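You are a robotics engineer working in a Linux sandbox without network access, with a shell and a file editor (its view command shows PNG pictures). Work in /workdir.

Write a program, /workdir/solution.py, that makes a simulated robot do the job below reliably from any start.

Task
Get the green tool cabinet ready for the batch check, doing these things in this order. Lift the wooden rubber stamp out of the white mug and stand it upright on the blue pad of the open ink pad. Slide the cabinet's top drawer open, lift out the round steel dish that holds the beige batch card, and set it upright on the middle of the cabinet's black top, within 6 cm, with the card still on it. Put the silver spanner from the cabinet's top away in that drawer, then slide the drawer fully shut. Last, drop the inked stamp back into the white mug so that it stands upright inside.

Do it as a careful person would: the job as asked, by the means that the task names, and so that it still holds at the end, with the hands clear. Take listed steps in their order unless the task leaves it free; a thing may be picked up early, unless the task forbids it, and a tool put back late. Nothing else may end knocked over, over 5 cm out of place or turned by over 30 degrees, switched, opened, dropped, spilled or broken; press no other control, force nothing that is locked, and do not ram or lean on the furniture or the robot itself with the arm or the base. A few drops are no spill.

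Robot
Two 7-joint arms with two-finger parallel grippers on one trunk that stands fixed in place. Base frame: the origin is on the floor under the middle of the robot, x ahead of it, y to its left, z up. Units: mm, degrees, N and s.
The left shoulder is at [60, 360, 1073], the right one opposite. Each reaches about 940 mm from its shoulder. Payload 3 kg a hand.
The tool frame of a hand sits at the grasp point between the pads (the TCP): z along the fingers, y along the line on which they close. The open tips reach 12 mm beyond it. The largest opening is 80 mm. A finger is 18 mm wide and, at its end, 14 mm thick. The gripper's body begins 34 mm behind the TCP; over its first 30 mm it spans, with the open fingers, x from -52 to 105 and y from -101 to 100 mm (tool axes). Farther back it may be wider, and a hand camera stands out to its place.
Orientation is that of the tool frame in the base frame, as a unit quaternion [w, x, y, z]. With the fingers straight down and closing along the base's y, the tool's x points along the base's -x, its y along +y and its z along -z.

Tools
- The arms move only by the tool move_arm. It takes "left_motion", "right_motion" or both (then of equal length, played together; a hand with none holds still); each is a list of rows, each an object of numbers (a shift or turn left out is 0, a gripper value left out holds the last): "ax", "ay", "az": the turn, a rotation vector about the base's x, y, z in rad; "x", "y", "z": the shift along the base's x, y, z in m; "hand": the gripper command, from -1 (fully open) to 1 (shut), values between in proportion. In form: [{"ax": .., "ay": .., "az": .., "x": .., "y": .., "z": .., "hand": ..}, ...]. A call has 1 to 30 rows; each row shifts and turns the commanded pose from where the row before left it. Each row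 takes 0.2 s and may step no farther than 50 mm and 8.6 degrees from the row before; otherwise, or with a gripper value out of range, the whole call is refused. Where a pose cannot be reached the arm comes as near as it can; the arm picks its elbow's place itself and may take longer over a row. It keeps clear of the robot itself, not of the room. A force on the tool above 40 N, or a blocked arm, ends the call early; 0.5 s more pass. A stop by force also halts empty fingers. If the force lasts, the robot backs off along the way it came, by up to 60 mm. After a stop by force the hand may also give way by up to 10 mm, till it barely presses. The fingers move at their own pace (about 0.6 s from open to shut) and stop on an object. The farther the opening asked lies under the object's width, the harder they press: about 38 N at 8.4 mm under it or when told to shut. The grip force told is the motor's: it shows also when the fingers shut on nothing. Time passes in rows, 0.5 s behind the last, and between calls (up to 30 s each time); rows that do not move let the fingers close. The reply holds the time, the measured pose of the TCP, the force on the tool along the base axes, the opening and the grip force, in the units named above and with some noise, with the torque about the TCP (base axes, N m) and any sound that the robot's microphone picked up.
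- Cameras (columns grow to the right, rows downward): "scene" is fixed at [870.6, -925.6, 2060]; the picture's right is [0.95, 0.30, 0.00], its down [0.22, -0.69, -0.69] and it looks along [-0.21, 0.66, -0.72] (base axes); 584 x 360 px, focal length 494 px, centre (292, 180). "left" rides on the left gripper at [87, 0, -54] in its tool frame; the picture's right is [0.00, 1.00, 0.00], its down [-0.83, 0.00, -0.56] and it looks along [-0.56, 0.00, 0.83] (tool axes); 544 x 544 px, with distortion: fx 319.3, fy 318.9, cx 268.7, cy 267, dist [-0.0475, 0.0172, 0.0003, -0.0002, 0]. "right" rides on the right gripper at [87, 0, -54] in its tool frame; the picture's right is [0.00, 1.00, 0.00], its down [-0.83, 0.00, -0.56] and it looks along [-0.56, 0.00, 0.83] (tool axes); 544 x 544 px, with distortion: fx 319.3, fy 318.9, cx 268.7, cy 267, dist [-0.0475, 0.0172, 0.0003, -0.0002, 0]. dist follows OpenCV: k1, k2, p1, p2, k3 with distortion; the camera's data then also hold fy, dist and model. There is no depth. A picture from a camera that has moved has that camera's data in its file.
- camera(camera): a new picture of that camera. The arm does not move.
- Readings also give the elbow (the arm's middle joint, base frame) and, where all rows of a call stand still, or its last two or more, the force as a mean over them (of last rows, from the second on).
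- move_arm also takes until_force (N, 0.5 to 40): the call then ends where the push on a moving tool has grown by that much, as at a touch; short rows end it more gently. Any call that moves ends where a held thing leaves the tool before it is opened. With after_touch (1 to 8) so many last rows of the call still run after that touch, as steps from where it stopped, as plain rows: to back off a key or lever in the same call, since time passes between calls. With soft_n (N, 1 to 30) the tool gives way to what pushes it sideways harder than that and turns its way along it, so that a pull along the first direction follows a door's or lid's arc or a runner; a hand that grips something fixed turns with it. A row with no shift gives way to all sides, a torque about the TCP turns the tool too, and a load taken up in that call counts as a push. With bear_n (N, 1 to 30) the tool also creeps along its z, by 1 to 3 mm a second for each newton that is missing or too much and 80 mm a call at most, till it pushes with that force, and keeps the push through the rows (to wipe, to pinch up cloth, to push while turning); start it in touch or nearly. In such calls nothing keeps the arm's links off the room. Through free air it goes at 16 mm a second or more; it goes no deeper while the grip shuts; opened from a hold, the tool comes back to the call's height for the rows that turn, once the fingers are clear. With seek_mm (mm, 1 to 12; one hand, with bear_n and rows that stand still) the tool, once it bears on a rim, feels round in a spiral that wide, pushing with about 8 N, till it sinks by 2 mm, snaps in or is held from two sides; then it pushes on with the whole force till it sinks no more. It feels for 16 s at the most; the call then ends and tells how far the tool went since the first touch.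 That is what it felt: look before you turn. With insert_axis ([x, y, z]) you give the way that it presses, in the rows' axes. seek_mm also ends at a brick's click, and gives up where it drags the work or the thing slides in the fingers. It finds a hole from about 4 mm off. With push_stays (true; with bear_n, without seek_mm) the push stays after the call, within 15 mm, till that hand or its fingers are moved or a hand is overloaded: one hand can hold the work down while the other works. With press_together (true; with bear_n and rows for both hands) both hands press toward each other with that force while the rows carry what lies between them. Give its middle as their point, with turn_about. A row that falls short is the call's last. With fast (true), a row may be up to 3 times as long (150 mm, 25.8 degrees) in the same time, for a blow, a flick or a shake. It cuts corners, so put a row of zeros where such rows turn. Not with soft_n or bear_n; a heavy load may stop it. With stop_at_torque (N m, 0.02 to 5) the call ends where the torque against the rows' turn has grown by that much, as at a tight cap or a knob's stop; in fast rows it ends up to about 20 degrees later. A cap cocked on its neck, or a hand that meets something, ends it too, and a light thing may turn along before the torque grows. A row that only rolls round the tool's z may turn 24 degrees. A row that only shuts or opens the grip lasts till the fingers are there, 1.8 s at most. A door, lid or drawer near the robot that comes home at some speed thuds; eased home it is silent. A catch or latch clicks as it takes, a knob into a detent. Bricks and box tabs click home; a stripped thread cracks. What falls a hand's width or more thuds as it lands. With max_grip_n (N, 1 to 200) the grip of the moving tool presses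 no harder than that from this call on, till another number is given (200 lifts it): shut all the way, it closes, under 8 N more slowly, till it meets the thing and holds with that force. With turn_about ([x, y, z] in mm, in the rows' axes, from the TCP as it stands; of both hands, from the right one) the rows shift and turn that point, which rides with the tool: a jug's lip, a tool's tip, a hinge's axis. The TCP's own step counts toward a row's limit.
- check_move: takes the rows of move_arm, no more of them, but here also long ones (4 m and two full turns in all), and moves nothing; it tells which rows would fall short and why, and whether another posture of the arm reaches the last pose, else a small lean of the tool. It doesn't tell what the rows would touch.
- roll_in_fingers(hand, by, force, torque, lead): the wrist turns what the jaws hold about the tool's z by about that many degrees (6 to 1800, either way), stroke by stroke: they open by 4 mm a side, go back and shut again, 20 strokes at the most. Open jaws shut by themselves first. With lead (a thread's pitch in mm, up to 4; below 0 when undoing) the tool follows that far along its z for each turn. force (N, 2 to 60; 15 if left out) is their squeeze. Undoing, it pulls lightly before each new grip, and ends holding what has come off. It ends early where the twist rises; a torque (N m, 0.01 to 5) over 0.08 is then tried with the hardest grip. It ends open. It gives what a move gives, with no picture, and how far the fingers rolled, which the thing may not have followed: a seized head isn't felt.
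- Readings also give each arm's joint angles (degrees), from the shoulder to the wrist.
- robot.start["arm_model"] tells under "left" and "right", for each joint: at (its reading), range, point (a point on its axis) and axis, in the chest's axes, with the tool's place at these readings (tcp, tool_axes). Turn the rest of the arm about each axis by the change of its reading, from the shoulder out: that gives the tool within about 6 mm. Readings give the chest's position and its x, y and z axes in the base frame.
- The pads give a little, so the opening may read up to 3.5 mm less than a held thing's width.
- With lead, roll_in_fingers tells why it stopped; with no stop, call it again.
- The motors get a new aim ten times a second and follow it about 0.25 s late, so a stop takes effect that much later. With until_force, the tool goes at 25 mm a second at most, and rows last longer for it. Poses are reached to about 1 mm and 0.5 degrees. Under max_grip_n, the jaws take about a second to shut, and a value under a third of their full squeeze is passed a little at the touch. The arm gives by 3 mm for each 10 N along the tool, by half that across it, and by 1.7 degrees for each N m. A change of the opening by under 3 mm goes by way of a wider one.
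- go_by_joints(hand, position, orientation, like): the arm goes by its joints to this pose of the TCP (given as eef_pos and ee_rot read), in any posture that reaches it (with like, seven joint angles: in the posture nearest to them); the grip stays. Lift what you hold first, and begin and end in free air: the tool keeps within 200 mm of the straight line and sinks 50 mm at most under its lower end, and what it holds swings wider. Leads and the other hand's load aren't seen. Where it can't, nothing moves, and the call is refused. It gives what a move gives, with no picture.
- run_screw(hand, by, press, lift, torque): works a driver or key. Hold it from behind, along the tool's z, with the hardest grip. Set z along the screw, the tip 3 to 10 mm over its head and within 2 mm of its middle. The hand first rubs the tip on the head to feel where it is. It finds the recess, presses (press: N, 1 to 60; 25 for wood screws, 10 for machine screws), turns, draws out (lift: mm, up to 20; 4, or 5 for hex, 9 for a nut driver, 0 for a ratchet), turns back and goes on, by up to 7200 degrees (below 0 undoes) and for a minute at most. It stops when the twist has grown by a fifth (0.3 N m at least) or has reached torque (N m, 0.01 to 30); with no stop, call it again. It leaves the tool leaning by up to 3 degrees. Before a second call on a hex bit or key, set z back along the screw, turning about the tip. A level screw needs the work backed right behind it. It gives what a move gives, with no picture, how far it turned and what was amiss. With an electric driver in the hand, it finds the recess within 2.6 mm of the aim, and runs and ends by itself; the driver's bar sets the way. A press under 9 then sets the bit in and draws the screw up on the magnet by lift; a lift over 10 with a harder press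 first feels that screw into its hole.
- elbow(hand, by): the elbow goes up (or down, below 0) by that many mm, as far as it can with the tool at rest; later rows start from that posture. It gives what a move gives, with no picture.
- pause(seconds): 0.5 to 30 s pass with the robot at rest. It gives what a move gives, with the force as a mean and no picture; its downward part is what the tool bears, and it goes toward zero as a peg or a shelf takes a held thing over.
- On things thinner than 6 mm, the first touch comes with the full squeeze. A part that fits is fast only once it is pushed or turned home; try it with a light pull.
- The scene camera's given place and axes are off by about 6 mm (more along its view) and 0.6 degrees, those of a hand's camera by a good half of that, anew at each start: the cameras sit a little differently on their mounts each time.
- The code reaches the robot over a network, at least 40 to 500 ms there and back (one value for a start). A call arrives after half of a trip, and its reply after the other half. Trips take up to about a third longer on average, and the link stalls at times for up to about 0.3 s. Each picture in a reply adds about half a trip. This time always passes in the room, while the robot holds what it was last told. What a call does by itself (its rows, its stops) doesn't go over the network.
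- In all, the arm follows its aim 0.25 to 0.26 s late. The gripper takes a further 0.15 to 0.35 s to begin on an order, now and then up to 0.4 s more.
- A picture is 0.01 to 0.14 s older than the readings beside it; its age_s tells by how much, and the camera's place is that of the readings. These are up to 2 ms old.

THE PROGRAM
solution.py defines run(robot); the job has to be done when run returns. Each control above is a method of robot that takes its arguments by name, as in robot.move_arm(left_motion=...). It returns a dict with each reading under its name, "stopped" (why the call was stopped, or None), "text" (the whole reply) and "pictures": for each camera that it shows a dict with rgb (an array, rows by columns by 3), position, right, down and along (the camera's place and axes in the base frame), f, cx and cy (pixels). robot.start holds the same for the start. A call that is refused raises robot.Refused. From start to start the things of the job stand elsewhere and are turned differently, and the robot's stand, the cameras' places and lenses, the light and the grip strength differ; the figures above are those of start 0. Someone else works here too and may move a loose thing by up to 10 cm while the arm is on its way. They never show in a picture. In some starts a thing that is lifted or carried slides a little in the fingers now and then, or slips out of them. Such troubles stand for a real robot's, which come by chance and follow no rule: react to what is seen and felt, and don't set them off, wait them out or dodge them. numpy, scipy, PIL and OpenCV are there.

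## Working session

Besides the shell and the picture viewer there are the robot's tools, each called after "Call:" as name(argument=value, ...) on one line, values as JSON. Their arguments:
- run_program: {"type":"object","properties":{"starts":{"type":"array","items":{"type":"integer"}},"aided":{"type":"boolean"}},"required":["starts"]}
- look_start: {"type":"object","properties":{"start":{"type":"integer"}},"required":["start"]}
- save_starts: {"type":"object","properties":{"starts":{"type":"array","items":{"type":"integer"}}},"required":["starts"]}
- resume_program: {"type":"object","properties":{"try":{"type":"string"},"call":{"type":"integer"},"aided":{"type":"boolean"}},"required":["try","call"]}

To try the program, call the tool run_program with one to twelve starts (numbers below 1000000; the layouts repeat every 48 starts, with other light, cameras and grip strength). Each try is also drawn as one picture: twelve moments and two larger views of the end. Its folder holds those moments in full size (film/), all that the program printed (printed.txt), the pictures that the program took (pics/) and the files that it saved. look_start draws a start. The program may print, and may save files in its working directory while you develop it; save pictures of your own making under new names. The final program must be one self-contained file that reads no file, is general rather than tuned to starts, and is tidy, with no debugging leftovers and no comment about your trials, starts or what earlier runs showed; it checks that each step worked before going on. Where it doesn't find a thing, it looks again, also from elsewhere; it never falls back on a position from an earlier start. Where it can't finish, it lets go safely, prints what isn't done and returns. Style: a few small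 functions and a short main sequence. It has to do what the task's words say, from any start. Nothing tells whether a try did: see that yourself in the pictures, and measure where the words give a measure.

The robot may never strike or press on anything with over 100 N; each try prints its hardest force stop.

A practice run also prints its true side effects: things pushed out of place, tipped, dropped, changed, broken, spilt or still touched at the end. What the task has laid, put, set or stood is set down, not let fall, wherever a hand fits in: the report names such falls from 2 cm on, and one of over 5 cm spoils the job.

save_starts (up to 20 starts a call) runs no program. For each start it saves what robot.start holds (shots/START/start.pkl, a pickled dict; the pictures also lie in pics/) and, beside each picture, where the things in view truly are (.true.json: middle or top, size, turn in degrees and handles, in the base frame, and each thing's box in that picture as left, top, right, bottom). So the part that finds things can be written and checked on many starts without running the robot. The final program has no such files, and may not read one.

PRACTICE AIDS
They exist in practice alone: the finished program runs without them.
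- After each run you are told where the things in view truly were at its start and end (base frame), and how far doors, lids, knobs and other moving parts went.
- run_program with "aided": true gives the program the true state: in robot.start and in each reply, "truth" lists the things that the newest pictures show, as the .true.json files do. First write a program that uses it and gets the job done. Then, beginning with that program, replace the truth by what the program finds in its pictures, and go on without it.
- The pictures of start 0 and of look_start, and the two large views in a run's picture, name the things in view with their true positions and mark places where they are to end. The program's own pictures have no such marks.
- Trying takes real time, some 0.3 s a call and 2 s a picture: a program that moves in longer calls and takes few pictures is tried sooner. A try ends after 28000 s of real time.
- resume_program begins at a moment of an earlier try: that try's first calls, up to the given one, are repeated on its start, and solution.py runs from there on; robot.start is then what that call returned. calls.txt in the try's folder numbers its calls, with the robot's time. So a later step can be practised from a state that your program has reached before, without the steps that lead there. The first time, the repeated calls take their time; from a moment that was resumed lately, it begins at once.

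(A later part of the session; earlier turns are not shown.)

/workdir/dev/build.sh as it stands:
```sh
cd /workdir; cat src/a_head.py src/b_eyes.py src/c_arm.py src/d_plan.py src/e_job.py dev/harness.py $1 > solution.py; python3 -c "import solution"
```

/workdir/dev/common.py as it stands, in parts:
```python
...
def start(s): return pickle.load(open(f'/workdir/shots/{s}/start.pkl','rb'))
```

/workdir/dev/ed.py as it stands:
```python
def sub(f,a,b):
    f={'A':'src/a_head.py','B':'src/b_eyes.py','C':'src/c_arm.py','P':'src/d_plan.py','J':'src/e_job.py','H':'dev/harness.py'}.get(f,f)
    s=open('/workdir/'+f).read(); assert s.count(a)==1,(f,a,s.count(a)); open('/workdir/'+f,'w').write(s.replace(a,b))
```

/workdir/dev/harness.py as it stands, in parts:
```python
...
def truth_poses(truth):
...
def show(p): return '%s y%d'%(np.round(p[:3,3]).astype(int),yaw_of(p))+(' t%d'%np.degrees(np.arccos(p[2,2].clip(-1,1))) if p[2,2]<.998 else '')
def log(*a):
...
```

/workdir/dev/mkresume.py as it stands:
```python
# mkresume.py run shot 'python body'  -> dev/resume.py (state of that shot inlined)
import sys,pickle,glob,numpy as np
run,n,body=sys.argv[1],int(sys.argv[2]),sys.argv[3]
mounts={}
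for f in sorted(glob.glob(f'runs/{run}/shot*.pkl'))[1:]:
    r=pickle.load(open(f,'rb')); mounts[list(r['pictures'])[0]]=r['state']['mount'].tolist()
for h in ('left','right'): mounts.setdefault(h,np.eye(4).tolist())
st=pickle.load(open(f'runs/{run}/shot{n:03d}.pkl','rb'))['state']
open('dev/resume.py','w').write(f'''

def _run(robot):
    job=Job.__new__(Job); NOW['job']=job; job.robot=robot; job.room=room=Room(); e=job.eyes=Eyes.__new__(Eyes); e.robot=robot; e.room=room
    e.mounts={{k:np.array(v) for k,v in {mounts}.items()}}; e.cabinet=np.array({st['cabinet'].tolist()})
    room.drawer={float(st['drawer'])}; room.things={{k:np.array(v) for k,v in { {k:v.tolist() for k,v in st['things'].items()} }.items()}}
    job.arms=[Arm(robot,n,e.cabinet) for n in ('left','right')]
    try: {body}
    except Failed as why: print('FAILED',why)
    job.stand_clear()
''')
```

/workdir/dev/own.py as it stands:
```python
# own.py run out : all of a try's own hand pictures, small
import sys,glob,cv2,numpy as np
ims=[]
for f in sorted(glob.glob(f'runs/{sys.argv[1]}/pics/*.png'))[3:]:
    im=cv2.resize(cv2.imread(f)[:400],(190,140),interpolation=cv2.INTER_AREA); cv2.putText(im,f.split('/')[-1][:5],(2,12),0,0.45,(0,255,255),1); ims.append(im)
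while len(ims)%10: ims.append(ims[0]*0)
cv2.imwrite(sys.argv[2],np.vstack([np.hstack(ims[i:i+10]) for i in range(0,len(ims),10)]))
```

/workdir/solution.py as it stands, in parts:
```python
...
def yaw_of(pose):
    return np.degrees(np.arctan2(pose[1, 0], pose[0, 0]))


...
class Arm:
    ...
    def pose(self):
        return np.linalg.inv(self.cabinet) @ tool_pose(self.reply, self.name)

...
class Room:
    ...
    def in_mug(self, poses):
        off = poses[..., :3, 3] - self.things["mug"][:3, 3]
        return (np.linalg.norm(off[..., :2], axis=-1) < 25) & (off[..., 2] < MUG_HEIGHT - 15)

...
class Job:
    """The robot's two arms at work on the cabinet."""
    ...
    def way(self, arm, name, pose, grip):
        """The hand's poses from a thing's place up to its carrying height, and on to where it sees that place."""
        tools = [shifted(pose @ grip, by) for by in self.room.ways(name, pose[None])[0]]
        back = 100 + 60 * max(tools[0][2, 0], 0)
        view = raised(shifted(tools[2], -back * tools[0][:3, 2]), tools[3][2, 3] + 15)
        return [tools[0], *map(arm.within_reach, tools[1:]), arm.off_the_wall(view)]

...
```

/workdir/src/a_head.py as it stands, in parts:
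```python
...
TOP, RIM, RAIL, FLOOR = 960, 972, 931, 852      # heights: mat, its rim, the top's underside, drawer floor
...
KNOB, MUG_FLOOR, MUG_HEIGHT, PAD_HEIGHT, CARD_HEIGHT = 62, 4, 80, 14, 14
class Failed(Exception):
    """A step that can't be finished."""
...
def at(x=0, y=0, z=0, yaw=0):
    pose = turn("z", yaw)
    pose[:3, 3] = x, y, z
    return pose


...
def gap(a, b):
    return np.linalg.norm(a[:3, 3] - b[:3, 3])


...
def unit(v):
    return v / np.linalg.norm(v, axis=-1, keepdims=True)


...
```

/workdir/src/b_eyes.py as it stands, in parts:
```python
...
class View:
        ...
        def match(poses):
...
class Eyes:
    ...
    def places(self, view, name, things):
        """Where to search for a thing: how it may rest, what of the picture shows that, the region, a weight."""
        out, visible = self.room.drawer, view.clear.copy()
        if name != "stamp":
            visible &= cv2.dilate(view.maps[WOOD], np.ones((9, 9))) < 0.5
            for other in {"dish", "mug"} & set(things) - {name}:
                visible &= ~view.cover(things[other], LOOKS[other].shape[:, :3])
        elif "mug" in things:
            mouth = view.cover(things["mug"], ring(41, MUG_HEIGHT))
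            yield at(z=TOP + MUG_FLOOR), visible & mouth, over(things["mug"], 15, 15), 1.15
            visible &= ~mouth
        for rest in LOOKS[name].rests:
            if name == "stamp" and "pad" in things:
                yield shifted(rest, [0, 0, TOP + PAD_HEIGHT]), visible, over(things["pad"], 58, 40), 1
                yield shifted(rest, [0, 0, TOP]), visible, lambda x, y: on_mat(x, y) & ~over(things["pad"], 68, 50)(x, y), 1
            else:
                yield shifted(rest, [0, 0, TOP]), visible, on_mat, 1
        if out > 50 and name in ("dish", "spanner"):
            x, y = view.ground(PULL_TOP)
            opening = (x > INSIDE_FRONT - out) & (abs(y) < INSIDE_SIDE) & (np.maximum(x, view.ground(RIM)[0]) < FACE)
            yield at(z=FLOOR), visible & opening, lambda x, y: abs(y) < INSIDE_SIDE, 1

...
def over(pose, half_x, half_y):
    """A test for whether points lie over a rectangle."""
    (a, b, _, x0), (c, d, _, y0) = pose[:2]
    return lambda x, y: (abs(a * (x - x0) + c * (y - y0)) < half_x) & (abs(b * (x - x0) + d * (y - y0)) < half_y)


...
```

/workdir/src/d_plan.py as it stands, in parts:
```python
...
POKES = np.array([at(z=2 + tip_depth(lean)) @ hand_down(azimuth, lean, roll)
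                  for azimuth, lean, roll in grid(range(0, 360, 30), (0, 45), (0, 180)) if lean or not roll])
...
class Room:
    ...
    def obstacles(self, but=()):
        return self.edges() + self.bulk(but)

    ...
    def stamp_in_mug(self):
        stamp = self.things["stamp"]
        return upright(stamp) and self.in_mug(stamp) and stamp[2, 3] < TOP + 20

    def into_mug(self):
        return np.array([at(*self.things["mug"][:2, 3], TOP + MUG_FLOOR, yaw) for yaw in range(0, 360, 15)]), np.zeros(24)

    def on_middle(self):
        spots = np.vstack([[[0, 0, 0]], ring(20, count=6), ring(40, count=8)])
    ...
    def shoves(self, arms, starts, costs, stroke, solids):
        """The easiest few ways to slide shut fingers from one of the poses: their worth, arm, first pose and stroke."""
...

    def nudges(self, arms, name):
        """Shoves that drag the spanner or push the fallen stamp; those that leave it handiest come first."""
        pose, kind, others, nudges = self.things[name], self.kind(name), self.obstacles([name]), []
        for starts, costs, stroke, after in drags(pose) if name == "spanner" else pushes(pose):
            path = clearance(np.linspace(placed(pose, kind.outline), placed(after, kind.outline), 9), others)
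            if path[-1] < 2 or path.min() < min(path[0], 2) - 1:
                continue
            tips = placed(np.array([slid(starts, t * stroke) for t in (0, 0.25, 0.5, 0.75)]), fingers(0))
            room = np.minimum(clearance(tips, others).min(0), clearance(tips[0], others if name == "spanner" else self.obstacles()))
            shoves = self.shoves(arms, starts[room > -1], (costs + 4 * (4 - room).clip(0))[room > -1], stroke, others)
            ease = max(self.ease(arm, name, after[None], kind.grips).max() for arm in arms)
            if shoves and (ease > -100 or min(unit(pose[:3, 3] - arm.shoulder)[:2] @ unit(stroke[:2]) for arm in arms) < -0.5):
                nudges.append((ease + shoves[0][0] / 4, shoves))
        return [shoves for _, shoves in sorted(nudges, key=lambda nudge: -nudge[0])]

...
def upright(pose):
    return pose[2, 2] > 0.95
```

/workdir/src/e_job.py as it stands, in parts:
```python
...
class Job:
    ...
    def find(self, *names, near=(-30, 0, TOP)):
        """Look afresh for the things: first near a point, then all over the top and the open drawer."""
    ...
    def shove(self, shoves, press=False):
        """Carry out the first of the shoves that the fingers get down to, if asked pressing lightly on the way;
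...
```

View /tmp/z.png

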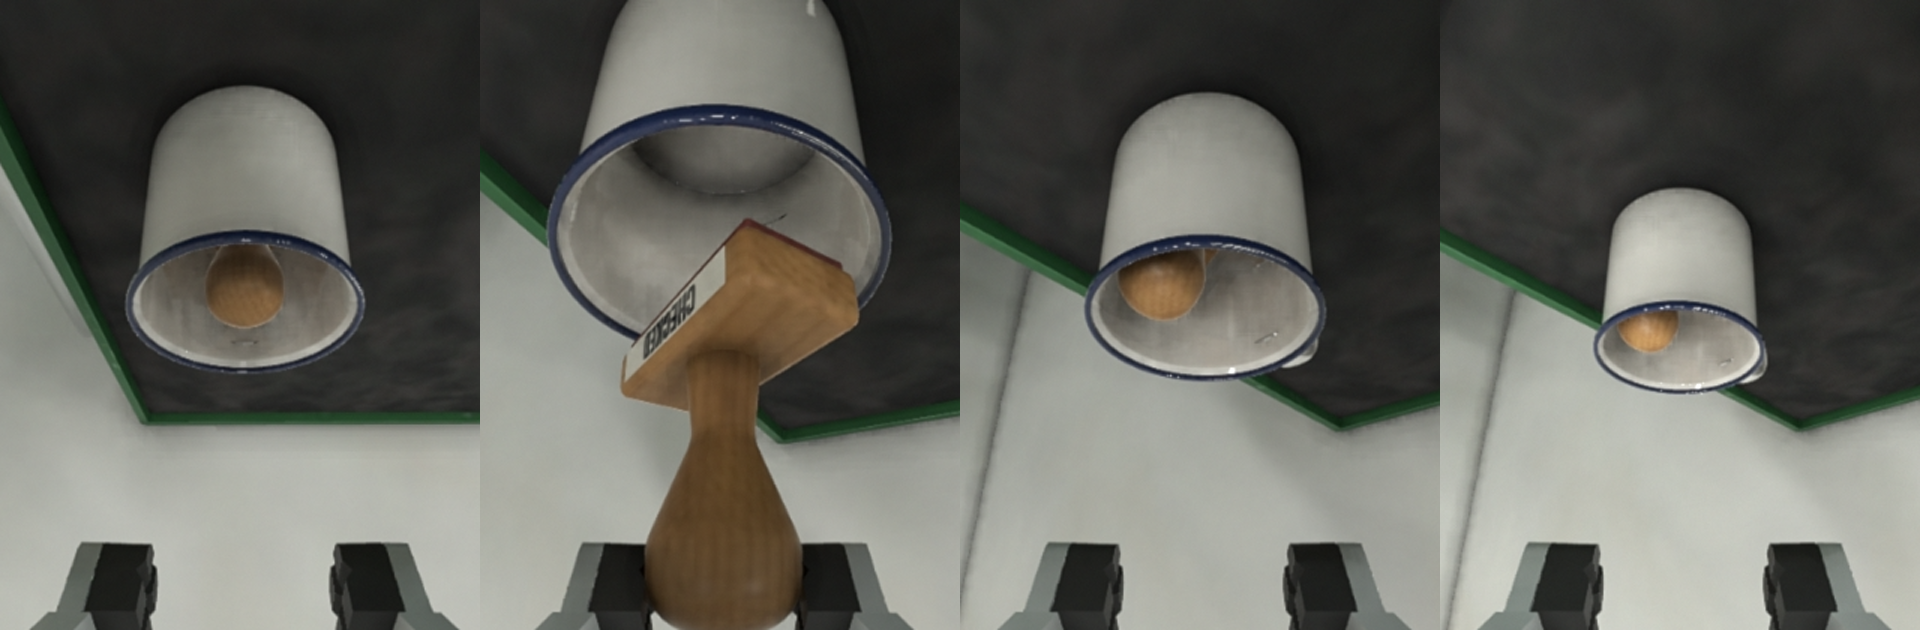

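View /workdir/runs/071_start600/film.png

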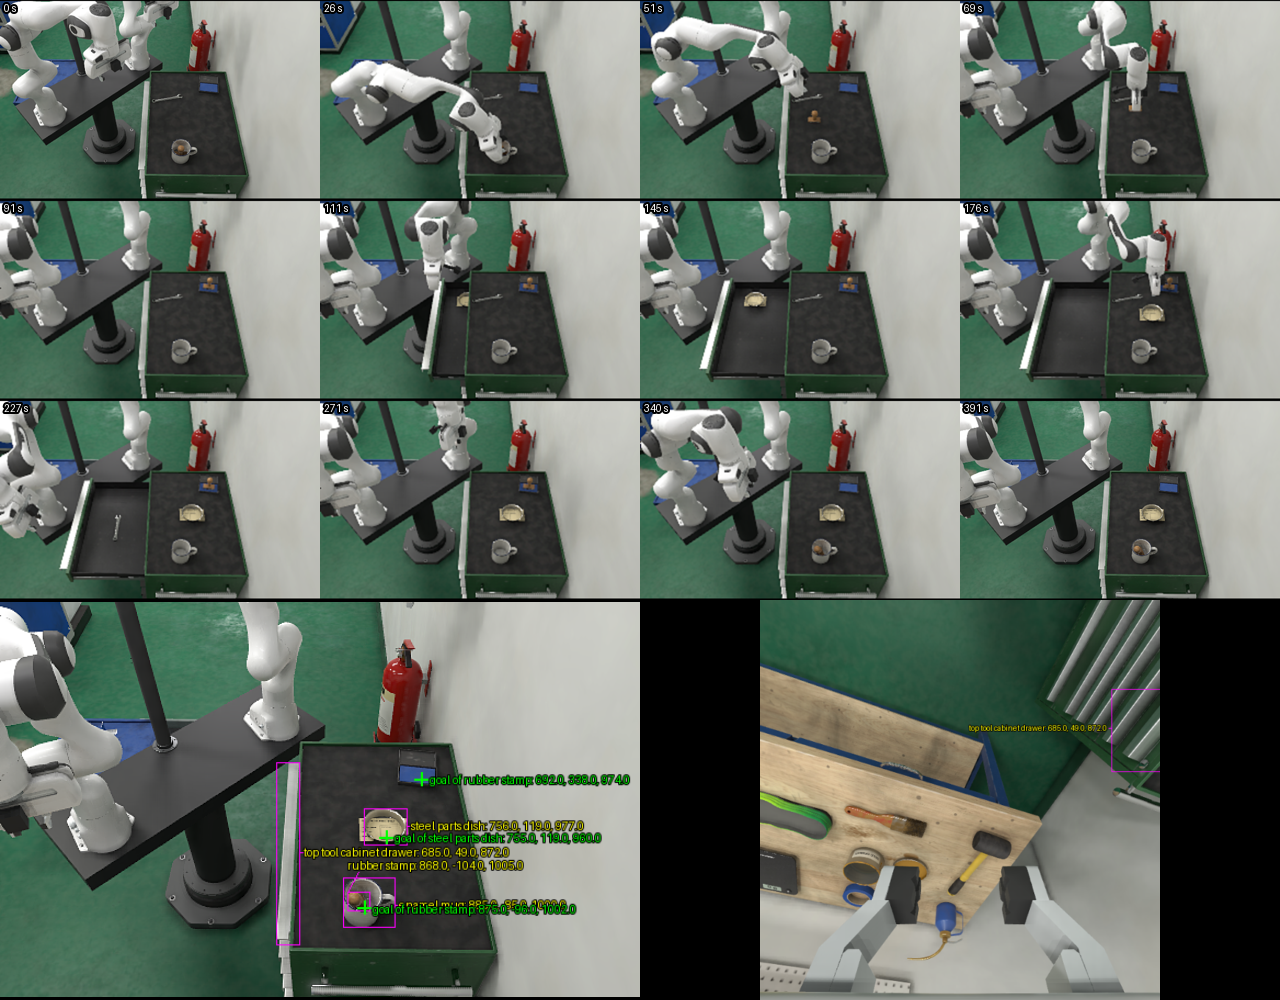

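```bash
cd /workdir && cat > dev/trail.py <<'EOF'

# ---- dev: follow the stamp while it is put into the mug
_sd=Job.set_down
def _s(self,arm,name,way,grip):
    if name!='stamp' or not self.room.in_mug(way[0]@np.linalg.inv(grip)): return _sd(self,arm,name,way,grip)
    calls=self.robot; C=np.linalg.inv(self.eyes.cabinet)
    def peek(tag):
        T={**truth_poses(calls._r.camera(camera='scene')['truth']),**truth_poses(calls._r.camera(camera=arm.name)['truth'])}
        if 'mug' in T and 'stamp' in T:
            m=C@T['mug'][0]; s=C@T['stamp'][0]; want=arm.pose()@np.linalg.inv(grip)
            log('plan TRAIL',tag,'mug',m[:3,3],'foot',(s-m)[:3,3],'knob',(s@[0,0,62,1]-m[:,3])[:3],'tilt',T['stamp'][1],'yaw %d'%yaw_of(s),'| thought',(want-m)[:3,3],show(want),'lean %d'%np.degrees(np.arccos(-arm.aim[2,2].clip(-1,1))),'y',arm.aim[:3,1])
        else: log('plan TRAIL',tag,list(T))
    g,e=arm.grip,arm.ease_to
    def gg(o): r=g(o); peek('open'); return r
    def ee(*a): peek('above'); r=e(*a); peek('down'); return r
    arm.grip,arm.ease_to=gg,ee
    try: return _sd(self,arm,name,way,grip)
    finally: del arm.grip,arm.ease_to; peek('away')
Job.set_down=_s
EOF
sh dev/build.sh dev/trail.py
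```

```text
(no output)
```

Call:
run_program(starts=[600], aided=true)

```text
start 600: the program ran to its end; ended at 344 s after 175 calls; force stops 0; side effects: none; picture: runs/072_start600/film.png
truly, at the start (base frame, mm): rubber stamp middle [875.0, -97.0, 1003.0], turned 45.0 degrees; ink pad top [692.0, 338.0, 974.0], turned 38.0 degrees; top tool cabinet drawer middle [685.0, 49.0, 872.0], slid to 0.0 (shut 0.0, open 375.0); tool cabinet top top [755.0, 119.0, 960.0], turned -45.0 degrees; spanner middle [581.0, 113.0, 964.0], turned 60.0 degrees; enamel mug middle [885.0, -86.0, 1000.0], turned 45.0 degrees
truly, at the end (base frame, mm): rubber stamp middle [874.0, -101.0, 1003.0], turned -19.0 degrees; ink pad top [692.0, 338.0, 974.0], turned 38.0 degrees; top tool cabinet drawer middle [685.0, 49.0, 872.0], slid to -0.0 (shut 0.0, open 375.0); steel parts dish middle [755.0, 119.0, 977.0], turned 45.0 degrees; tool cabinet top top [755.0, 119.0, 960.0], turned -45.0 degrees; enamel mug middle [885.0, -87.0, 1000.0], turned 45.0 degrees
truly, parts that move: top tool cabinet drawer slides from 0 (shut) to 375 (open) mm: 0 at the start, 0 to 365.8 on the way, -0 at the end; second tool cabinet drawer slides from 0 (shut) to 375 (open) mm: 0 at the start, 0 to 0 on the way, 0 at the end; third tool cabinet drawer slides from 0 (shut) to 375 (open) mm: 0 at the start, 0 to 0 on the way, 0 at the end; fourth tool cabinet drawer slides from 0 (shut) to 375 (open) mm: 0 at the start, 0 to 0 on the way, 0 at the end
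```

```bash
cd /workdir && tail -32 runs/072_start600/log.txt | cut -c1-260; grep -h "TRAIL" runs/042_*/log.txt | head -5; cat runs/042_*/printed.txt
```

```text
#154 camera right
   held stamp! 0.93 [ -34 -126 1067] y-75 err [-1.2  1.5 -0.8]
   see mug! 0.65 [ -67 -232  960] y-3 err [0.  3.6 0. ]
#155 321.6 R move 5  [ -63.  -232.3 1127.3] F [-1  1  0] w 30.1 q [ 37  52 -35  48  19  56  12]
#156 camera right
   held stamp! 0.94 [ -65 -232 1056] y-74 err [-0.7  0.8 -0.6]
   see mug 0.36 [ -67 -235  960] y8 err [-0.5  1.3  0. ]
#157 323.7 R move 4  [ -63.8 -235.4 1119.8] F [ 0  0 -1] w 30.1 q [ 33  49 -29  52  22  52  -6]
plan TRAIL above mug [ -66.7 -235.9  960. ] foot [ 1.4  0.  89. ] knob [  1.4   0.  151. ] tilt 2 yaw -60 | thought [ 0.1  0.8 88.9] [ -67 -235 1049] y-59 lean 30 y [ 0.5  0.9 -0. ]
#158 328.1 R move 18 3 [ -66.2 -234.7 1047. ] F [ 0  0 -2] w 30.1 q [ 36  50 -29  62  26  42  -8]
plan TRAIL down mug [ -66.7 -235.9  960. ] foot [-1.5  1.4 17. ] knob [-1.5  1.4 79. ] tilt 2 yaw -60 | thought [-2.3  2.1 16.1] [ -69 -234  976] y-59 lean 30 y [ 0.5  0.9 -0. ]
early 2.5199135093809746
#159 329.6 R move 1  [ -66.2 -234.8 1047.2] F [-1  0  0] w 35.6 q [ 36  50 -29  62  26  42  -8]
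plan TRAIL open mug [ -67.4 -235.2  960. ] foot [-2.2 -2.1  4. ] knob [-2.2 -2.1 66. ] tilt 0 yaw -63 | thought [-1.7  1.2 16.4] [ -69 -234  976] y-60 lean 30 y [ 0.5  0.9 -0. ]
#160 331.7 R move 3  [ -65.6 -232.2 1098.2] F [0 0 1] w 35.6 q [ 35  48 -30  57  24  49  -7]
#161 332.8 R move 2  [-109.7 -204.4 1137.1] F [0 0 0] w 35.6 q [ 42  34 -32  76  20  44  -7]
      off [-2.1  2.9 -2.8] lean 31
#162 camera right
   see mug 0.55 [ -67 -234  960] y0 err [-0.1  1.   0. ]
   see stamp! 1.15 [ -70 -237  964] y0 err [-0.6  0.1  0. ]
plan TRAIL away mug [ -67.4 -235.2  960. ] foot [-2.2 -2.1  4. ] knob [-2.2 -2.1 66. ] tilt 0 yaw -63 | thought [-45.1  31.5 106.2] [-113 -204 1066] y-60 lean 30 y [ 0.5  0.9 -0. ]
#163 334.7 R move 2  [-109.3 -202.1 1220.2] F [0 0 0] w 35.6 q [ 40  34 -32  63  18  57  -5]
      off [-1.7  5.2  0.2] lean 31
#164 337.4 R go_b 0  [-664.7 -296.6 1350.7] F [-1  0  0] w 35.6 q [-21  -9  -3  87  -1 102   0]
#165 340.3 L go_b 0  [-267.1   71.6 1370.8] F [0 0 0] w 35.4 q [ 53  16 -13  54  -6 107  67]
#166 camera left
   see dish! 0.75 [ -2   1 960] y0 err [-3.3 -1.1  0. ]
   see mug! 0.50 [ -68 -236  960] y0 err [-0.9 -0.4  0. ]
   see pad 0.92 [107 201 974] y-6 err [-4.1 -1.7  0. ]
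   see stamp! 0.97 [ -72 -238  964] y0 err [-2.9 -0.4  0. ]
#167 344.2 L go_b 0  [  77.6  500.9 1350. ] F [-1  0  0] w 35.4 q [-23 -18   0  96   0 101   2]
cpu 44.171350916
plan TRAIL above [ -72 -169] t0 down [ -72 -169] t0 open [ -72 -169] t0 away [ -72 -169] t0
plan TRAIL above [ -73 -168] t0 down [ -73 -168] t0 open [ -73 -169] t0 away [ -73 -169] t0
plan TRAIL above [ -72 -169] t0 down [ -72 -169] t0 open [ -71 -168] t0 away [ -71 -168] t0
plan TRAIL above [ -73 -166] t0 down [ -73 -166] t0 open [ -73 -166] t0 away [ -73 -166] t0
plan TRAIL above [ -72 -165] t0 down [ -72 -165] t0 open [ -72 -165] t0 away [ -72 -165] t0
r40:1/0/t0 r48:1/1/t0 r40:1/1/t0 r48:3/0/t0 r40:1/0/t0 r48:3/1/t0 r40:3/1/t0 r40:1/0/t0 r40:1/0/t0 r48:1/1/t0 r40:2/0/t0 r48:4/2/t0
r40:1/5/t0 redo redo r48:0/1/t0 r40:1/0/t0 r48:4/0/t0 r32:1/1/t0 r16:0/1/t0 r16:1/1/t0 r48:3/0/t0 redo r48:2/10/t0
r40:0/0/t0 l48:1/2/t0 r40:3/0/t0 r48:1/9/t0 redo r40:2/0/t0 r48:1/0/t0 redo r32:1/0/t0 r16:0/1/t0 redo redo r40:5/1/t0 l48:2/0/t0
l40:2/0/t0 l48:3/1/t0 l40:1/1/t0 redo l40:2/0/t0 l48:1/1/t0 redo redo l0:0/2/t0 l48:1/1/t0 l40:1/0/t0 redo l48:2/0/t0
r40:1/0/t0 r48:2/3/t0 r40:0/0/t0 r48:0/0/t0 redo r40:1/1/t0 r48:0/8/t0 r40:0/11/t0 redo r40:1/0/t0 r40:2/1/t0 l48:1/1/t0 r40:3/0/t0 r48:2/0/t0 redo
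l40:1/0/t0 l48:2/1/t0 l40:1/0/t0 l48:0/0/t0 redo l40:1/0/t0 redo l48:2/0/t0 redo l32:1/0/t0 l16:1/1/t0 l8:2/2/t0 l48:0/0/t0 l40:1/0/t0 l48:2/0/t0
```

```bash
cd /workdir && cat > solution.py <<'EOF'
import numpy as np
def show(tag, robot):
    for cam in ('scene', 'right'):
        r = robot.camera(camera=cam)
        print(tag, cam, r['right_eef_pos'], r['right_ee_rot'], r['right_opening'], r['right_wrist_force'])
        for t in r['truth']:
            if t['name'] in ('rubber stamp', 'enamel mug'): print('   ', {k: t[k] for k in ('name', 'centre', 'yaw', 'tilt', 'handles') if k in t})
def run(robot):
    print(robot.start['text'][:300])
    show('now', robot)
EOF
```

```text
(no output)
```

Call:
resume_program(try="071_start600", call=156, aided=true)

```text
start 600: the program crashed; ended at 331 s after 1 calls; force stops 0; side effects: stamp is still touched; picture: runs/073_start600/film.png
truly, at the start (base frame, mm): rubber stamp middle [875.0, -97.0, 1003.0], turned 45.0 degrees; ink pad top [692.0, 338.0, 974.0], turned 38.0 degrees; top tool cabinet drawer middle [685.0, 49.0, 872.0], slid to 0.0 (shut 0.0, open 375.0); tool cabinet top top [755.0, 119.0, 960.0], turned -45.0 degrees; spanner middle [581.0, 113.0, 964.0], turned 60.0 degrees; enamel mug middle [885.0, -86.0, 1000.0], turned 45.0 degrees
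truly, at the end (base frame, mm): rubber stamp middle [877.0, -96.0, 1016.0], turned -31.0 degrees; ink pad top [692.0, 338.0, 974.0], turned 38.0 degrees; top tool cabinet drawer middle [685.0, 49.0, 872.0], slid to -0.0 (shut 0.0, open 375.0); steel parts dish middle [756.0, 119.0, 977.0], turned 45.0 degrees; tool cabinet top top [755.0, 119.0, 960.0], turned -45.0 degrees; spanner middle [730.0, 90.0, 856.0], turned 135.0 degrees; enamel mug middle [885.0, -86.0, 1000.0], turned 45.0 degrees; batch card middle [756.0, 119.0, 974.0], turned 45.0 degrees; second tool cabinet drawer middle [685.0, 49.0, 779.0], slid to 0.0 (shut 0.0, open 375.0); third tool cabinet drawer middle [685.0, 49.0, 685.0], slid to 0.0 (shut 0.0, open 375.0)
truly, parts that move: top tool cabinet drawer slides from 0 (shut) to 375 (open) mm: 0 at the start, 0 to 365.1 on the way, -0 at the end; second tool cabinet drawer slides from 0 (shut) to 375 (open) mm: 0 at the start, 0 to 0 on the way, 0 at the end; third tool cabinet drawer slides from 0 (shut) to 375 (open) mm: 0 at the start, 0 to 0 on the way, 0 at the end; fourth tool cabinet drawer slides from 0 (shut) to 375 (open) mm: 0 at the start, 0 to 0 on the way, 0 at the end
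clock: 330.5
left_eef_pos: [458.6, 526.4, 1350.1]
left_ee_rot: [0.0, -0.217, 0.976, 0.001]
left_wrist_force: [0.3, 0.2, -0.5]
left_wrist_torque: [0.0, 0.01, 0.01]
left_opening: 35.7
left_finger_force: 0.0
left_joint angles: [-23.7, -17.4, 0.8, 95.9, 0.2, 101.5, 2.2]
left_elbow: [45.1, 352.4, 1399.0]
Traceback (most recent call last):
  File "solution.py", line 10, in run
    show('now', robot)
    ~~~~^^^^^^^^^^^^^^
  File "solution.py", line 5, in show
    print(tag, cam, r['right_eef_pos'], r['right_ee_rot'], r['right_opening'], r['right_wrist_force'])
                    ~^^^^^^^^^^^^^^^^^
KeyError: 'right_eef_pos'
```

Call:
resume_program(try="071_start600", call=157, aided=true)

```text
start 600: the program crashed; ended at 332 s after 1 calls; force stops 0; side effects: stamp is still touched; picture: runs/074_start600/film.png
truly, at the start (base frame, mm): rubber stamp middle [875.0, -97.0, 1003.0], turned 45.0 degrees; ink pad top [692.0, 338.0, 974.0], turned 38.0 degrees; top tool cabinet drawer middle [685.0, 49.0, 872.0], slid to 0.0 (shut 0.0, open 375.0); tool cabinet top top [755.0, 119.0, 960.0], turned -45.0 degrees; spanner middle [581.0, 113.0, 964.0], turned 60.0 degrees; enamel mug middle [885.0, -86.0, 1000.0], turned 45.0 degrees
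truly, at the end (base frame, mm): rubber stamp middle [868.0, -104.0, 1005.0], turned -26.0 degrees; ink pad top [692.0, 338.0, 974.0], turned 38.0 degrees; top tool cabinet drawer middle [685.0, 49.0, 872.0], slid to -0.0 (shut 0.0, open 375.0); steel parts dish middle [756.0, 119.0, 977.0], turned 45.0 degrees; tool cabinet top top [755.0, 119.0, 960.0], turned -45.0 degrees; enamel mug middle [885.0, -85.0, 1000.0], turned 45.0 degrees; batch card middle [756.0, 119.0, 974.0], turned 45.0 degrees; second tool cabinet drawer middle [685.0, 49.0, 779.0], slid to 0.0 (shut 0.0, open 375.0); third tool cabinet drawer middle [685.0, 49.0, 685.0], slid to 0.0 (shut 0.0, open 375.0)
truly, parts that move: top tool cabinet drawer slides from 0 (shut) to 375 (open) mm: 0 at the start, 0 to 0 on the way, -0 at the end; second tool cabinet drawer slides from 0 (shut) to 375 (open) mm: 0 at the start, 0 to 0 on the way, 0 at the end; third tool cabinet drawer slides from 0 (shut) to 375 (open) mm: 0 at the start, 0 to 0 on the way, 0 at the end
clock: 331.7
left_eef_pos: [458.6, 526.4, 1350.1]
left_ee_rot: [0.0, -0.217, 0.976, 0.001]
left_wrist_force: [0.3, 0.2, -0.5]
left_mean force: [0.03, 0.07, 0.04]
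left_wrist_torque: [-0.01, 0.0, -0.01]
left_opening: 35.8
left_finger_force: 0.0
left_joint angles: [-23.7, -17.4, 0.8, 95.9, 0.2, 101.5, 
Traceback (most recent call last):
  File "solution.py", line 10, in run
    show('now', robot)
    ~~~~^^^^^^^^^^^^^^
  File "solution.py", line 5, in show
    print(tag, cam, r['right_eef_pos'], r['right_ee_rot'], r['right_opening'], r['right_wrist_force'])
                    ~^^^^^^^^^^^^^^^^^
KeyError: 'right_eef_pos'
```

```bash
cd /workdir && cat > solution.py <<'EOF'
def run(robot):
    for t in robot.camera(camera='right')['truth']:
        if t['name'] in ('rubber stamp', 'enamel mug'): print(t)
EOF
ls runs/072_start600/ | head -50
```

```text
calls.txt
film
film.png
log.txt
pics
printed.txt
shot000.pkl
shot003.pkl
shot005.pkl
shot010.pkl
shot015.pkl
shot017.pkl
shot023.pkl
shot030.pkl
shot037.pkl
shot039.pkl
shot041.pkl
shot047.pkl
shot071.pkl
shot076.pkl
shot081.pkl
shot083.pkl
shot089.pkl
shot094.pkl
shot099.pkl
shot102.pkl
shot108.pkl
shot122.pkl
shot126.pkl
shot131.pkl
shot133.pkl
shot139.pkl
shot145.pkl
shot152.pkl
shot154.pkl
shot156.pkl
shot162.pkl
shot166.pkl
solution.py
```

Call:
resume_program(try="071_start600", call=159, aided=true)

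```text
start 600: the program ran to its end; ended at 334 s after 1 calls; force stops 0; side effects: none; picture: runs/075_start600/film.png
truly, at the start (base frame, mm): rubber stamp middle [875.0, -97.0, 1003.0], turned 45.0 degrees; ink pad top [692.0, 338.0, 974.0], turned 38.0 degrees; top tool cabinet drawer middle [685.0, 49.0, 872.0], slid to 0.0 (shut 0.0, open 375.0); tool cabinet top top [755.0, 119.0, 960.0], turned -45.0 degrees; spanner middle [581.0, 113.0, 964.0], turned 60.0 degrees; enamel mug middle [885.0, -86.0, 1000.0], turned 45.0 degrees
truly, at the end (base frame, mm): rubber stamp middle [868.0, -104.0, 1005.0], turned -26.0 degrees; ink pad top [692.0, 338.0, 974.0], turned 38.0 degrees; top tool cabinet drawer middle [685.0, 49.0, 872.0], slid to -0.0 (shut 0.0, open 375.0); steel parts dish middle [756.0, 119.0, 977.0], turned 45.0 degrees; tool cabinet top top [755.0, 119.0, 960.0], turned -45.0 degrees; enamel mug middle [885.0, -85.0, 1000.0], turned 45.0 degrees; batch card middle [756.0, 119.0, 974.0], turned 45.0 degrees; second tool cabinet drawer middle [685.0, 49.0, 779.0], slid to 0.0 (shut 0.0, open 375.0)
truly, parts that move: top tool cabinet drawer slides from 0 (shut) to 375 (open) mm: 0 at the start, 0 to 0 on the way, -0 at the end; second tool cabinet drawer slides from 0 (shut) to 375 (open) mm: 0 at the start, 0 to 0 on the way, 0 at the end; third tool cabinet drawer slides from 0 (shut) to 375 (open) mm: 0 at the start, 0 to 0 on the way, 0 at the end
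{'name': 'rubber stamp', 'centre': [868.0, -104.0, 1005.0], 'size': [62.0, 32.0, 78.0], 'yaw': -26.0, 'tilt': 22, 'foot_top_z': [963.0, 1047.0], 'handles': [[864.0, -112.0, 1025.0]]}
{'name': 'enamel mug', 'centre': [885.0, -85.0, 1000.0], 'size': [118.0, 86.0, 80.0], 'yaw': 45.0, 'tilt': 0, 'foot_top_z': [960.0, 1040.0], 'handles': [[925.0, -45.0, 1011.0]]}
```

```bash
cd /workdir && python - <<'EOF'
import glob,re,numpy as np
offs=[]
for f in glob.glob('runs/0[2-7]*_start*/log.txt'):
    mug=None
    for l in open(f):
        if 'camera' in l: mug=None
        m=re.match(r'\s+see (mug|stamp)(!?) ([\d.]+) \[\s*(-?\d+)\s+(-?\d+)\s+(-?\d+)\](.*)',l)
        if not m: continue
        p=np.array([float(m[i]) for i in (4,5,6)]); s=float(m[3])
        if m[1]=='mug' and s>.35: mug=p
        if m[1]=='stamp' and mug is not None and p[2]==964 and s>.5:
            offs.append((np.linalg.norm((p-mug)[:2]),s,f,m[7][:70]))
o=np.array([a[0] for a in offs]); print(len(o),np.percentile(o,[50,90,99,100]))
for a in sorted(offs)[::-1][:14]: print(a)
EOF
grep -n "def shove(" -A22 src/e_job.py; grep -n "def bring(" -A30 src/e_job.py; cat dev/ed.py
```

```text
1171 [2.         4.12310563 6.02482876 7.28010989]
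(np.float64(7.280109889280518), 0.98, 'runs/037_start494/log.txt', ' y0 err [-0.1  1.1  0. ]')
(np.float64(7.0710678118654755), 0.97, 'runs/041_start500/log.txt', ' y0 err [ 3.3 -2.8 -0. ]')
(np.float64(7.0710678118654755), 0.95, 'runs/037_start494/log.txt', ' y3 err [-0.9  1.4  0.3]')
(np.float64(6.4031242374328485), 1.21, 'runs/041_start500/log.txt', ' y0 err [ 1.4 -2.3 -0. ]')
(np.float64(6.4031242374328485), 1.17, 'runs/042_start500/log.txt', ' y0 err [ 3.  -3.5  0. ]')
(np.float64(6.4031242374328485), 1.05, 'runs/040_start494/log.txt', ' y0 err [-0.3 -0.6  0. ]')
(np.float64(6.324555320336759), 1.06, 'runs/025_start61/log.txt', ' y0 err [ 0.9 -0.4 -0. ]')
(np.float64(6.082762530298219), 1.04, 'runs/042_start493/log.txt', ' y0 err [ 2.8  2.1 -0. ]')
(np.float64(6.082762530298219), 1.02, 'runs/037_start494/log.txt', ' y15 err [ 1.9 -1.1  0.3]')
(np.float64(6.082762530298219), 0.98, 'runs/042_start493/log.txt', ' y0 err [-3.6  0.2 -0. ]')
(np.float64(6.082762530298219), 0.91, 'runs/037_start494/log.txt', ' y0 err [ 3.6 -0.9  0. ]')
(np.float64(6.082762530298219), 0.81, 'runs/040_start493/log.txt', ' y0 err [ 1.5  0.8 -0. ]')
(np.float64(6.0), 1.16, 'runs/041_start499/log.txt', ' y0 err [-1.  -0.2  0. ]')
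(np.float64(6.0), 1.15, 'runs/037_start494/log.txt', ' y5 err [1.2 0.3 0.3]')
215:    def shove(self, shoves, press=False):
216-        """Carry out the first of the shoves that the fingers get down to, if asked pressing lightly on the way;
217-        returns how far they went."""
218-        manner = dict(bear_n=5, insert_axis=[0, 0, -1]) if press else {}
219-        for _, arm, start, stroke in shoves:
220-            log("shove", _, arm.name, start[:3, 3], start[:3, 2], stroke)
221-            self.make_way_for(arm)
222-            if not arm.fly(raised(start, HIGH)):
223-                continue
224-            arm.grip(0)
225-            if arm.move(shifted(start, [0, 0, 30]), step=25) and arm.ease_to(start, 4) < 6:
226-                way, most = unit(stroke * [1, 1, 0]), 1 - 25 / np.hypot(*stroke[:2])
227-                arm.move(slid(start, most * stroke), slid(start, stroke), step=(5, 2), until_force=14, **manner)
228-                went = (arm.pose() - start)[:3, 3] @ way
229-                arm.move(*(shifted(arm.aim, [0, 0, z] - 8 * way) for z in (6 * press, 130)), step=25)
230-                return went
231-            arm.move(shifted(start, [0, 0, 130]))
232-        return 0
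233-
234-    def widest(self):
235-        """How far the drawer can come out before it meets the foot of an arm."""
236-        widest = TRAVEL
237-        for x, y, _ in (arm.shoulder for arm in self.arms):
188:    def bring(self, name, goals, done, *marks):
189-        """Set a thing down at one of the goals, even if it has fallen there; if need be, first stand it up,
190-        slide it clear or set it down halfway."""
191-        room, missed, nudges, laid, halfway = self.room, [], 0, True, False
192-        for _ in range(20):
193-            if laid and done():
194-                return
195-            aims, signs = (goals, marks) if upright(room.things[name]) else (lambda: room.standing(self.arms), ())
196-            worth, arm, grip = room.plan(self.arms, name, aims(), missed)
197-            log("plan", name, round(worth, 1), arm and arm.name, upright(room.things[name]), arm and name == "stamp" and ('knob' if grip[2,3]>30 else 'LWT'[abs(grip[:3,1]).argmax()]))
198-            if worth < 10 and nudges < 5 and self.loosen(name):
199-                nudges += 1
200-                continue
201-            stops = room.halfway(self.arms, name, aims()) if arm and worth < (-50 if halfway and laid else 8) else None
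202-            detour = stops and room.plan(self.arms, name, stops, missed)
203-            halfway = bool(detour) and detour[0] > worth + 6
204-            if halfway:
205-                log("plan relay", name, round(detour[0], 1), detour[1] and detour[1].name, name == "stamp" and ('knob' if detour[2][2,3]>30 else 'LWT'[abs(detour[2][:3,1]).argmax()]))
206-                (worth, arm, grip), aims, signs = detour, lambda: stops, ()
207-            if worth < -100:
208-                break
209-            laid = self.pick(arm, name, grip, missed) and self.put(arm, name, grip, aims, signs)
210-            if laid:
211-                missed.clear()
212-        if not done():
213-            raise Failed(f"I can't get the {name} to its place")
214-
215-    def shove(self, shoves, press=False):
216-        """Carry out the first of the shoves that the fingers get down to, if asked pressing lightly on the way;
217-        returns how far they went."""
218-        manner = dict(bear_n=5, insert_axis=[0, 0, -1]) if press else {}
def sub(f,a,b):
    f={'A':'src/a_head.py','B':'src/b_eyes.py','C':'src/c_arm.py','P':'src/d_plan.py','J':'src/e_job.py','H':'dev/harness.py'}.get(f,f)
    s=open('/workdir/'+f).read(); assert s.count(a)==1,(f,a,s.count(a)); open('/workdir/'+f,'w').write(s.replace(a,b))
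```

```bash
cd /workdir && python - <<'EOF'
import sys; sys.path.insert(0,'dev')
from ed import sub
sub('B','over(things["mug"], 15, 15), 1.15','over(things["mug"], 24, 24), 1.15')
sub('P','''        return upright(stamp) and self.in_mug(stamp) and stamp[2, 3] < TOP + 20
''','''        return upright(stamp) and self.in_mug(stamp) and stamp[2, 3] < TOP + 20

    def stamp_leans(self):
        """Whether the knob in the mug is farther off the middle than that of a standing stamp can be."""
        return self.stamp_in_mug() and gap(self.things["stamp"], self.things["mug"] @ at(z=MUG_FLOOR)) > 11
''')
sub('P','''    def nudges(self, arms, name):''','''    def rightings(self, arms):
        """Shoves that draw the knob of the leaning stamp to the middle of the mug."""
        knob, mug = self.things["stamp"][:2, 3], self.things["mug"][:2, 3]
        return self.shoves(arms, at(*knob, TOP + MUG_HEIGHT - 2) @ POKES, 10 * POKES[:, 2, 2], np.r_[26 * unit(mug - knob), 0],
                           self.obstacles(["stamp"]))

    def nudges(self, arms, name):''')
sub('J','''    def bring(self, name, goals, done, *marks):''','''    def right_stamp(self):
        """If the stamp leans in the mug, and still does at a second look, press on its knob and draw it upright."""
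        for strokes in range(5):
            if not self.room.stamp_leans():
                return
            if strokes:
                self.shove(self.room.rightings(self.arms), press=True)
            self.find("mug", "stamp", near=self.room.things["mug"][:3, 3])
        if self.room.stamp_leans():
            raise Failed("the stamp leans in the mug")

    def bring(self, name, goals, done, *marks):''')
sub('J','''        for _ in range(20):
            if laid and done():
''','''        for _ in range(20):
            if name == "stamp":
                self.right_stamp()
            if laid and done():
''')
EOF
python dev/mkresume.py 072_start600 162 'print(job.look(job.arms[1],"stamp"), room.stamp_leans()); return_stamp(job)' && sh dev/build.sh dev/resume.py
```

```text
(no output)
```

Call:
resume_program(try="071_start600", call=159, aided=true)

```text
start 600: the program ran to its end; ended at 376 s after 21 calls; force stops 0; side effects: none; picture: runs/076_start600/film.png
truly, at the start (base frame, mm): rubber stamp middle [875.0, -97.0, 1003.0], turned 45.0 degrees; ink pad top [692.0, 338.0, 974.0], turned 38.0 degrees; top tool cabinet drawer middle [685.0, 49.0, 872.0], slid to 0.0 (shut 0.0, open 375.0); tool cabinet top top [755.0, 119.0, 960.0], turned -45.0 degrees; spanner middle [581.0, 113.0, 964.0], turned 60.0 degrees; enamel mug middle [885.0, -86.0, 1000.0], turned 45.0 degrees
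truly, at the end (base frame, mm): rubber stamp middle [874.0, -98.0, 1003.0], turned -27.0 degrees; ink pad top [692.0, 338.0, 974.0], turned 38.0 degrees; top tool cabinet drawer middle [685.0, 49.0, 872.0], slid to -0.0 (shut 0.0, open 375.0); steel parts dish middle [756.0, 119.0, 977.0], turned 45.0 degrees; tool cabinet top top [755.0, 119.0, 960.0], turned -45.0 degrees; enamel mug middle [887.0, -87.0, 1000.0], turned 47.0 degrees
truly, parts that move: top tool cabinet drawer slides from 0 (shut) to 375 (open) mm: 0 at the start, 0 to 0 on the way, -0 at the end; second tool cabinet drawer slides from 0 (shut) to 375 (open) mm: 0 at the start, 0 to 0 on the way, 0 at the end; third tool cabinet drawer slides from 0 (shut) to 375 (open) mm: 0 at the start, 0 to 0 on the way, 0 at the end
True True
```

```bash
cd /workdir && cut -c1-230 runs/076_start600/log.txt; python dev/own.py 076_start600 /tmp/o.png
```

```text
#1 camera right
   see mug 0.60 [ -66 -233  960] y3 err [0.5 0.6 0. ]
   see stamp! 1.07 [ -84 -239  964] y0 err [-23.   -8.5  -5.4] WRONG true [ -61 -230  969] y-70 t24 tilt 22
#2 335.9 R move 2  [ -99.8 -198.8 1219.4] F [2 0 0] w 35.6 q [ 45  40 -41  56  18  61  12]
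#3 338.7 R go_b 0  [-664.3 -297.1 1350.1] F [0 0 0] w 35.6 q [-27  -9   2  87   0 102   0]
#4 341.7 L go_b 0  [-266.4   72.2 1370.2] F [ 1  0 -1] w 35.7 q [ 54  16 -14  54  -6 107  66]
#5 camera left
   see dish! 0.75 [ -1   1 960] y0 err [-2.7 -1.   0. ]
   see mug! 0.49 [ -67 -235  960] y1 err [-1.2 -1.4  0. ]
   see pad 0.92 [107 201 974] y-6 err [-4.2 -1.7  0. ]
   see stamp! 1.00 [ -86 -239  964] y0 err [-24.9  -9.3  -5.4] WRONG true [ -61 -230  969] y-70 t24 tilt 22
#6 346.1 L go_b 0  [  77.5  501.  1349.9] F [-1  0  1] w 35.7 q [-23 -18   0  96   0 102   2]
#7 347.6 R go_b 0  [-347.5 -196.9 1370. ] F [0 0 0] w 35.6 q [ -8   7  17  68   4  94 -28]
#8 camera right
   see dish 0.75 [  0   3 960] y0 err [-1.6  1.2  0. ]
   see mug! 0.59 [ -66 -232  960] y0 err [0.1 1.3 0. ]
   see pad 0.86 [110 205 974] y-6 err [-0.7  2.8  0. ]
   see stamp! 0.95 [ -86 -237  964] y0 err [-25.4  -6.6  -5.4] WRONG true [ -61 -230  969] y-70 t24 tilt 22
shove 67.07106781186548 right [ -86.2 -236.7 1054.1] [ 0.6 -0.4 -0.7] [25.4  5.4  0. ]
#9 351.1 R go_b 0  [ -86.4 -237.4 1219.8] F [ 1 -1  0] w 35.6 q [-10  39  42  67 -40  40  21]
#10 352.3 R move 1  [ -86.4 -237.2 1219.8] F [0 1 1] w 0.0 q [-10  39  42  67 -40  40  21]
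#11 354.1 R move 6  [ -86.9 -236.2 1084.7] F [-1  0  1] w 0.0 q [ -8  42  33  79 -46  23  30]
#12 356.6 R move 10 4 [ -85.3 -237.6 1054.1] F [1 1 3] w 0.0 q [ -8  44  32  79 -50  21  33]
#13 360.0 R move 14 14 [ -59.8 -232.6 1053.7] F [1 1 3] w 0.0 q [ -4  48  32  72 -49  24  32]
#14 361.8 R move 6  [ -70.  -234.6 1180.6] F [0 0 0] w 0.0 q [ -6  42  38  66 -40  37  22]
      off [-1.4 -1.6 -3.5] lean 45
#15 362.7 R move 1  [ -69.9 -233.7 1215.4] F [-1  0  0] w 0.0 q [ -5  41  38  61 -38  41  20]
      off [-1.3 -0.7 -4.6] lean 45
#16 364.7 R go_b 0  [-347.9 -196.2 1369.6] F [ 0  0 -1] w 0.0 q [ -1   7   9  69   5  94 -29]
#17 camera right
   see dish 0.75 [ -1   3 960] y0 err [-2.7  0.9 -0. ]
   see mug! 0.59 [ -66 -235  960] y1 err [-0.1  1.7  0. ]
   see pad 0.86 [107 204 974] y-6 err [-4.2  1.6  0. ]
   see stamp! 0.84 [ -67 -234  964] y0 err [0.3 1.  0. ]
#18 368.5 R go_b 0  [-663.1 -297.2 1350.2] F [0 0 0] w 0.0 q [-26  -9   1  87   0 102   0]
#19 371.5 L go_b 0  [-266.7   70.7 1369.4] F [ 0  0 -1] w 35.7 q [ 50  16 -10  53  -7 108  67]
#20 camera left
   see dish! 0.74 [ -1   1 960] y0 err [-3.2 -0.5  0. ]
   see mug! 0.50 [ -67 -237  960] y2 err [-1.4 -0.2  0. ]
   see pad 0.92 [107 201 974] y-6 err [-4.3 -1.3  0. ]
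   see stamp! 0.98 [ -71 -235  964] y0 err [-3.7  0.3  0. ]
#21 375.9 L go_b 0  [  78.6  501.1 1349.4] F [0 0 0] w 35.7 q [-24 -18   1  96   0 101   2]
cpu 6.592886669
```

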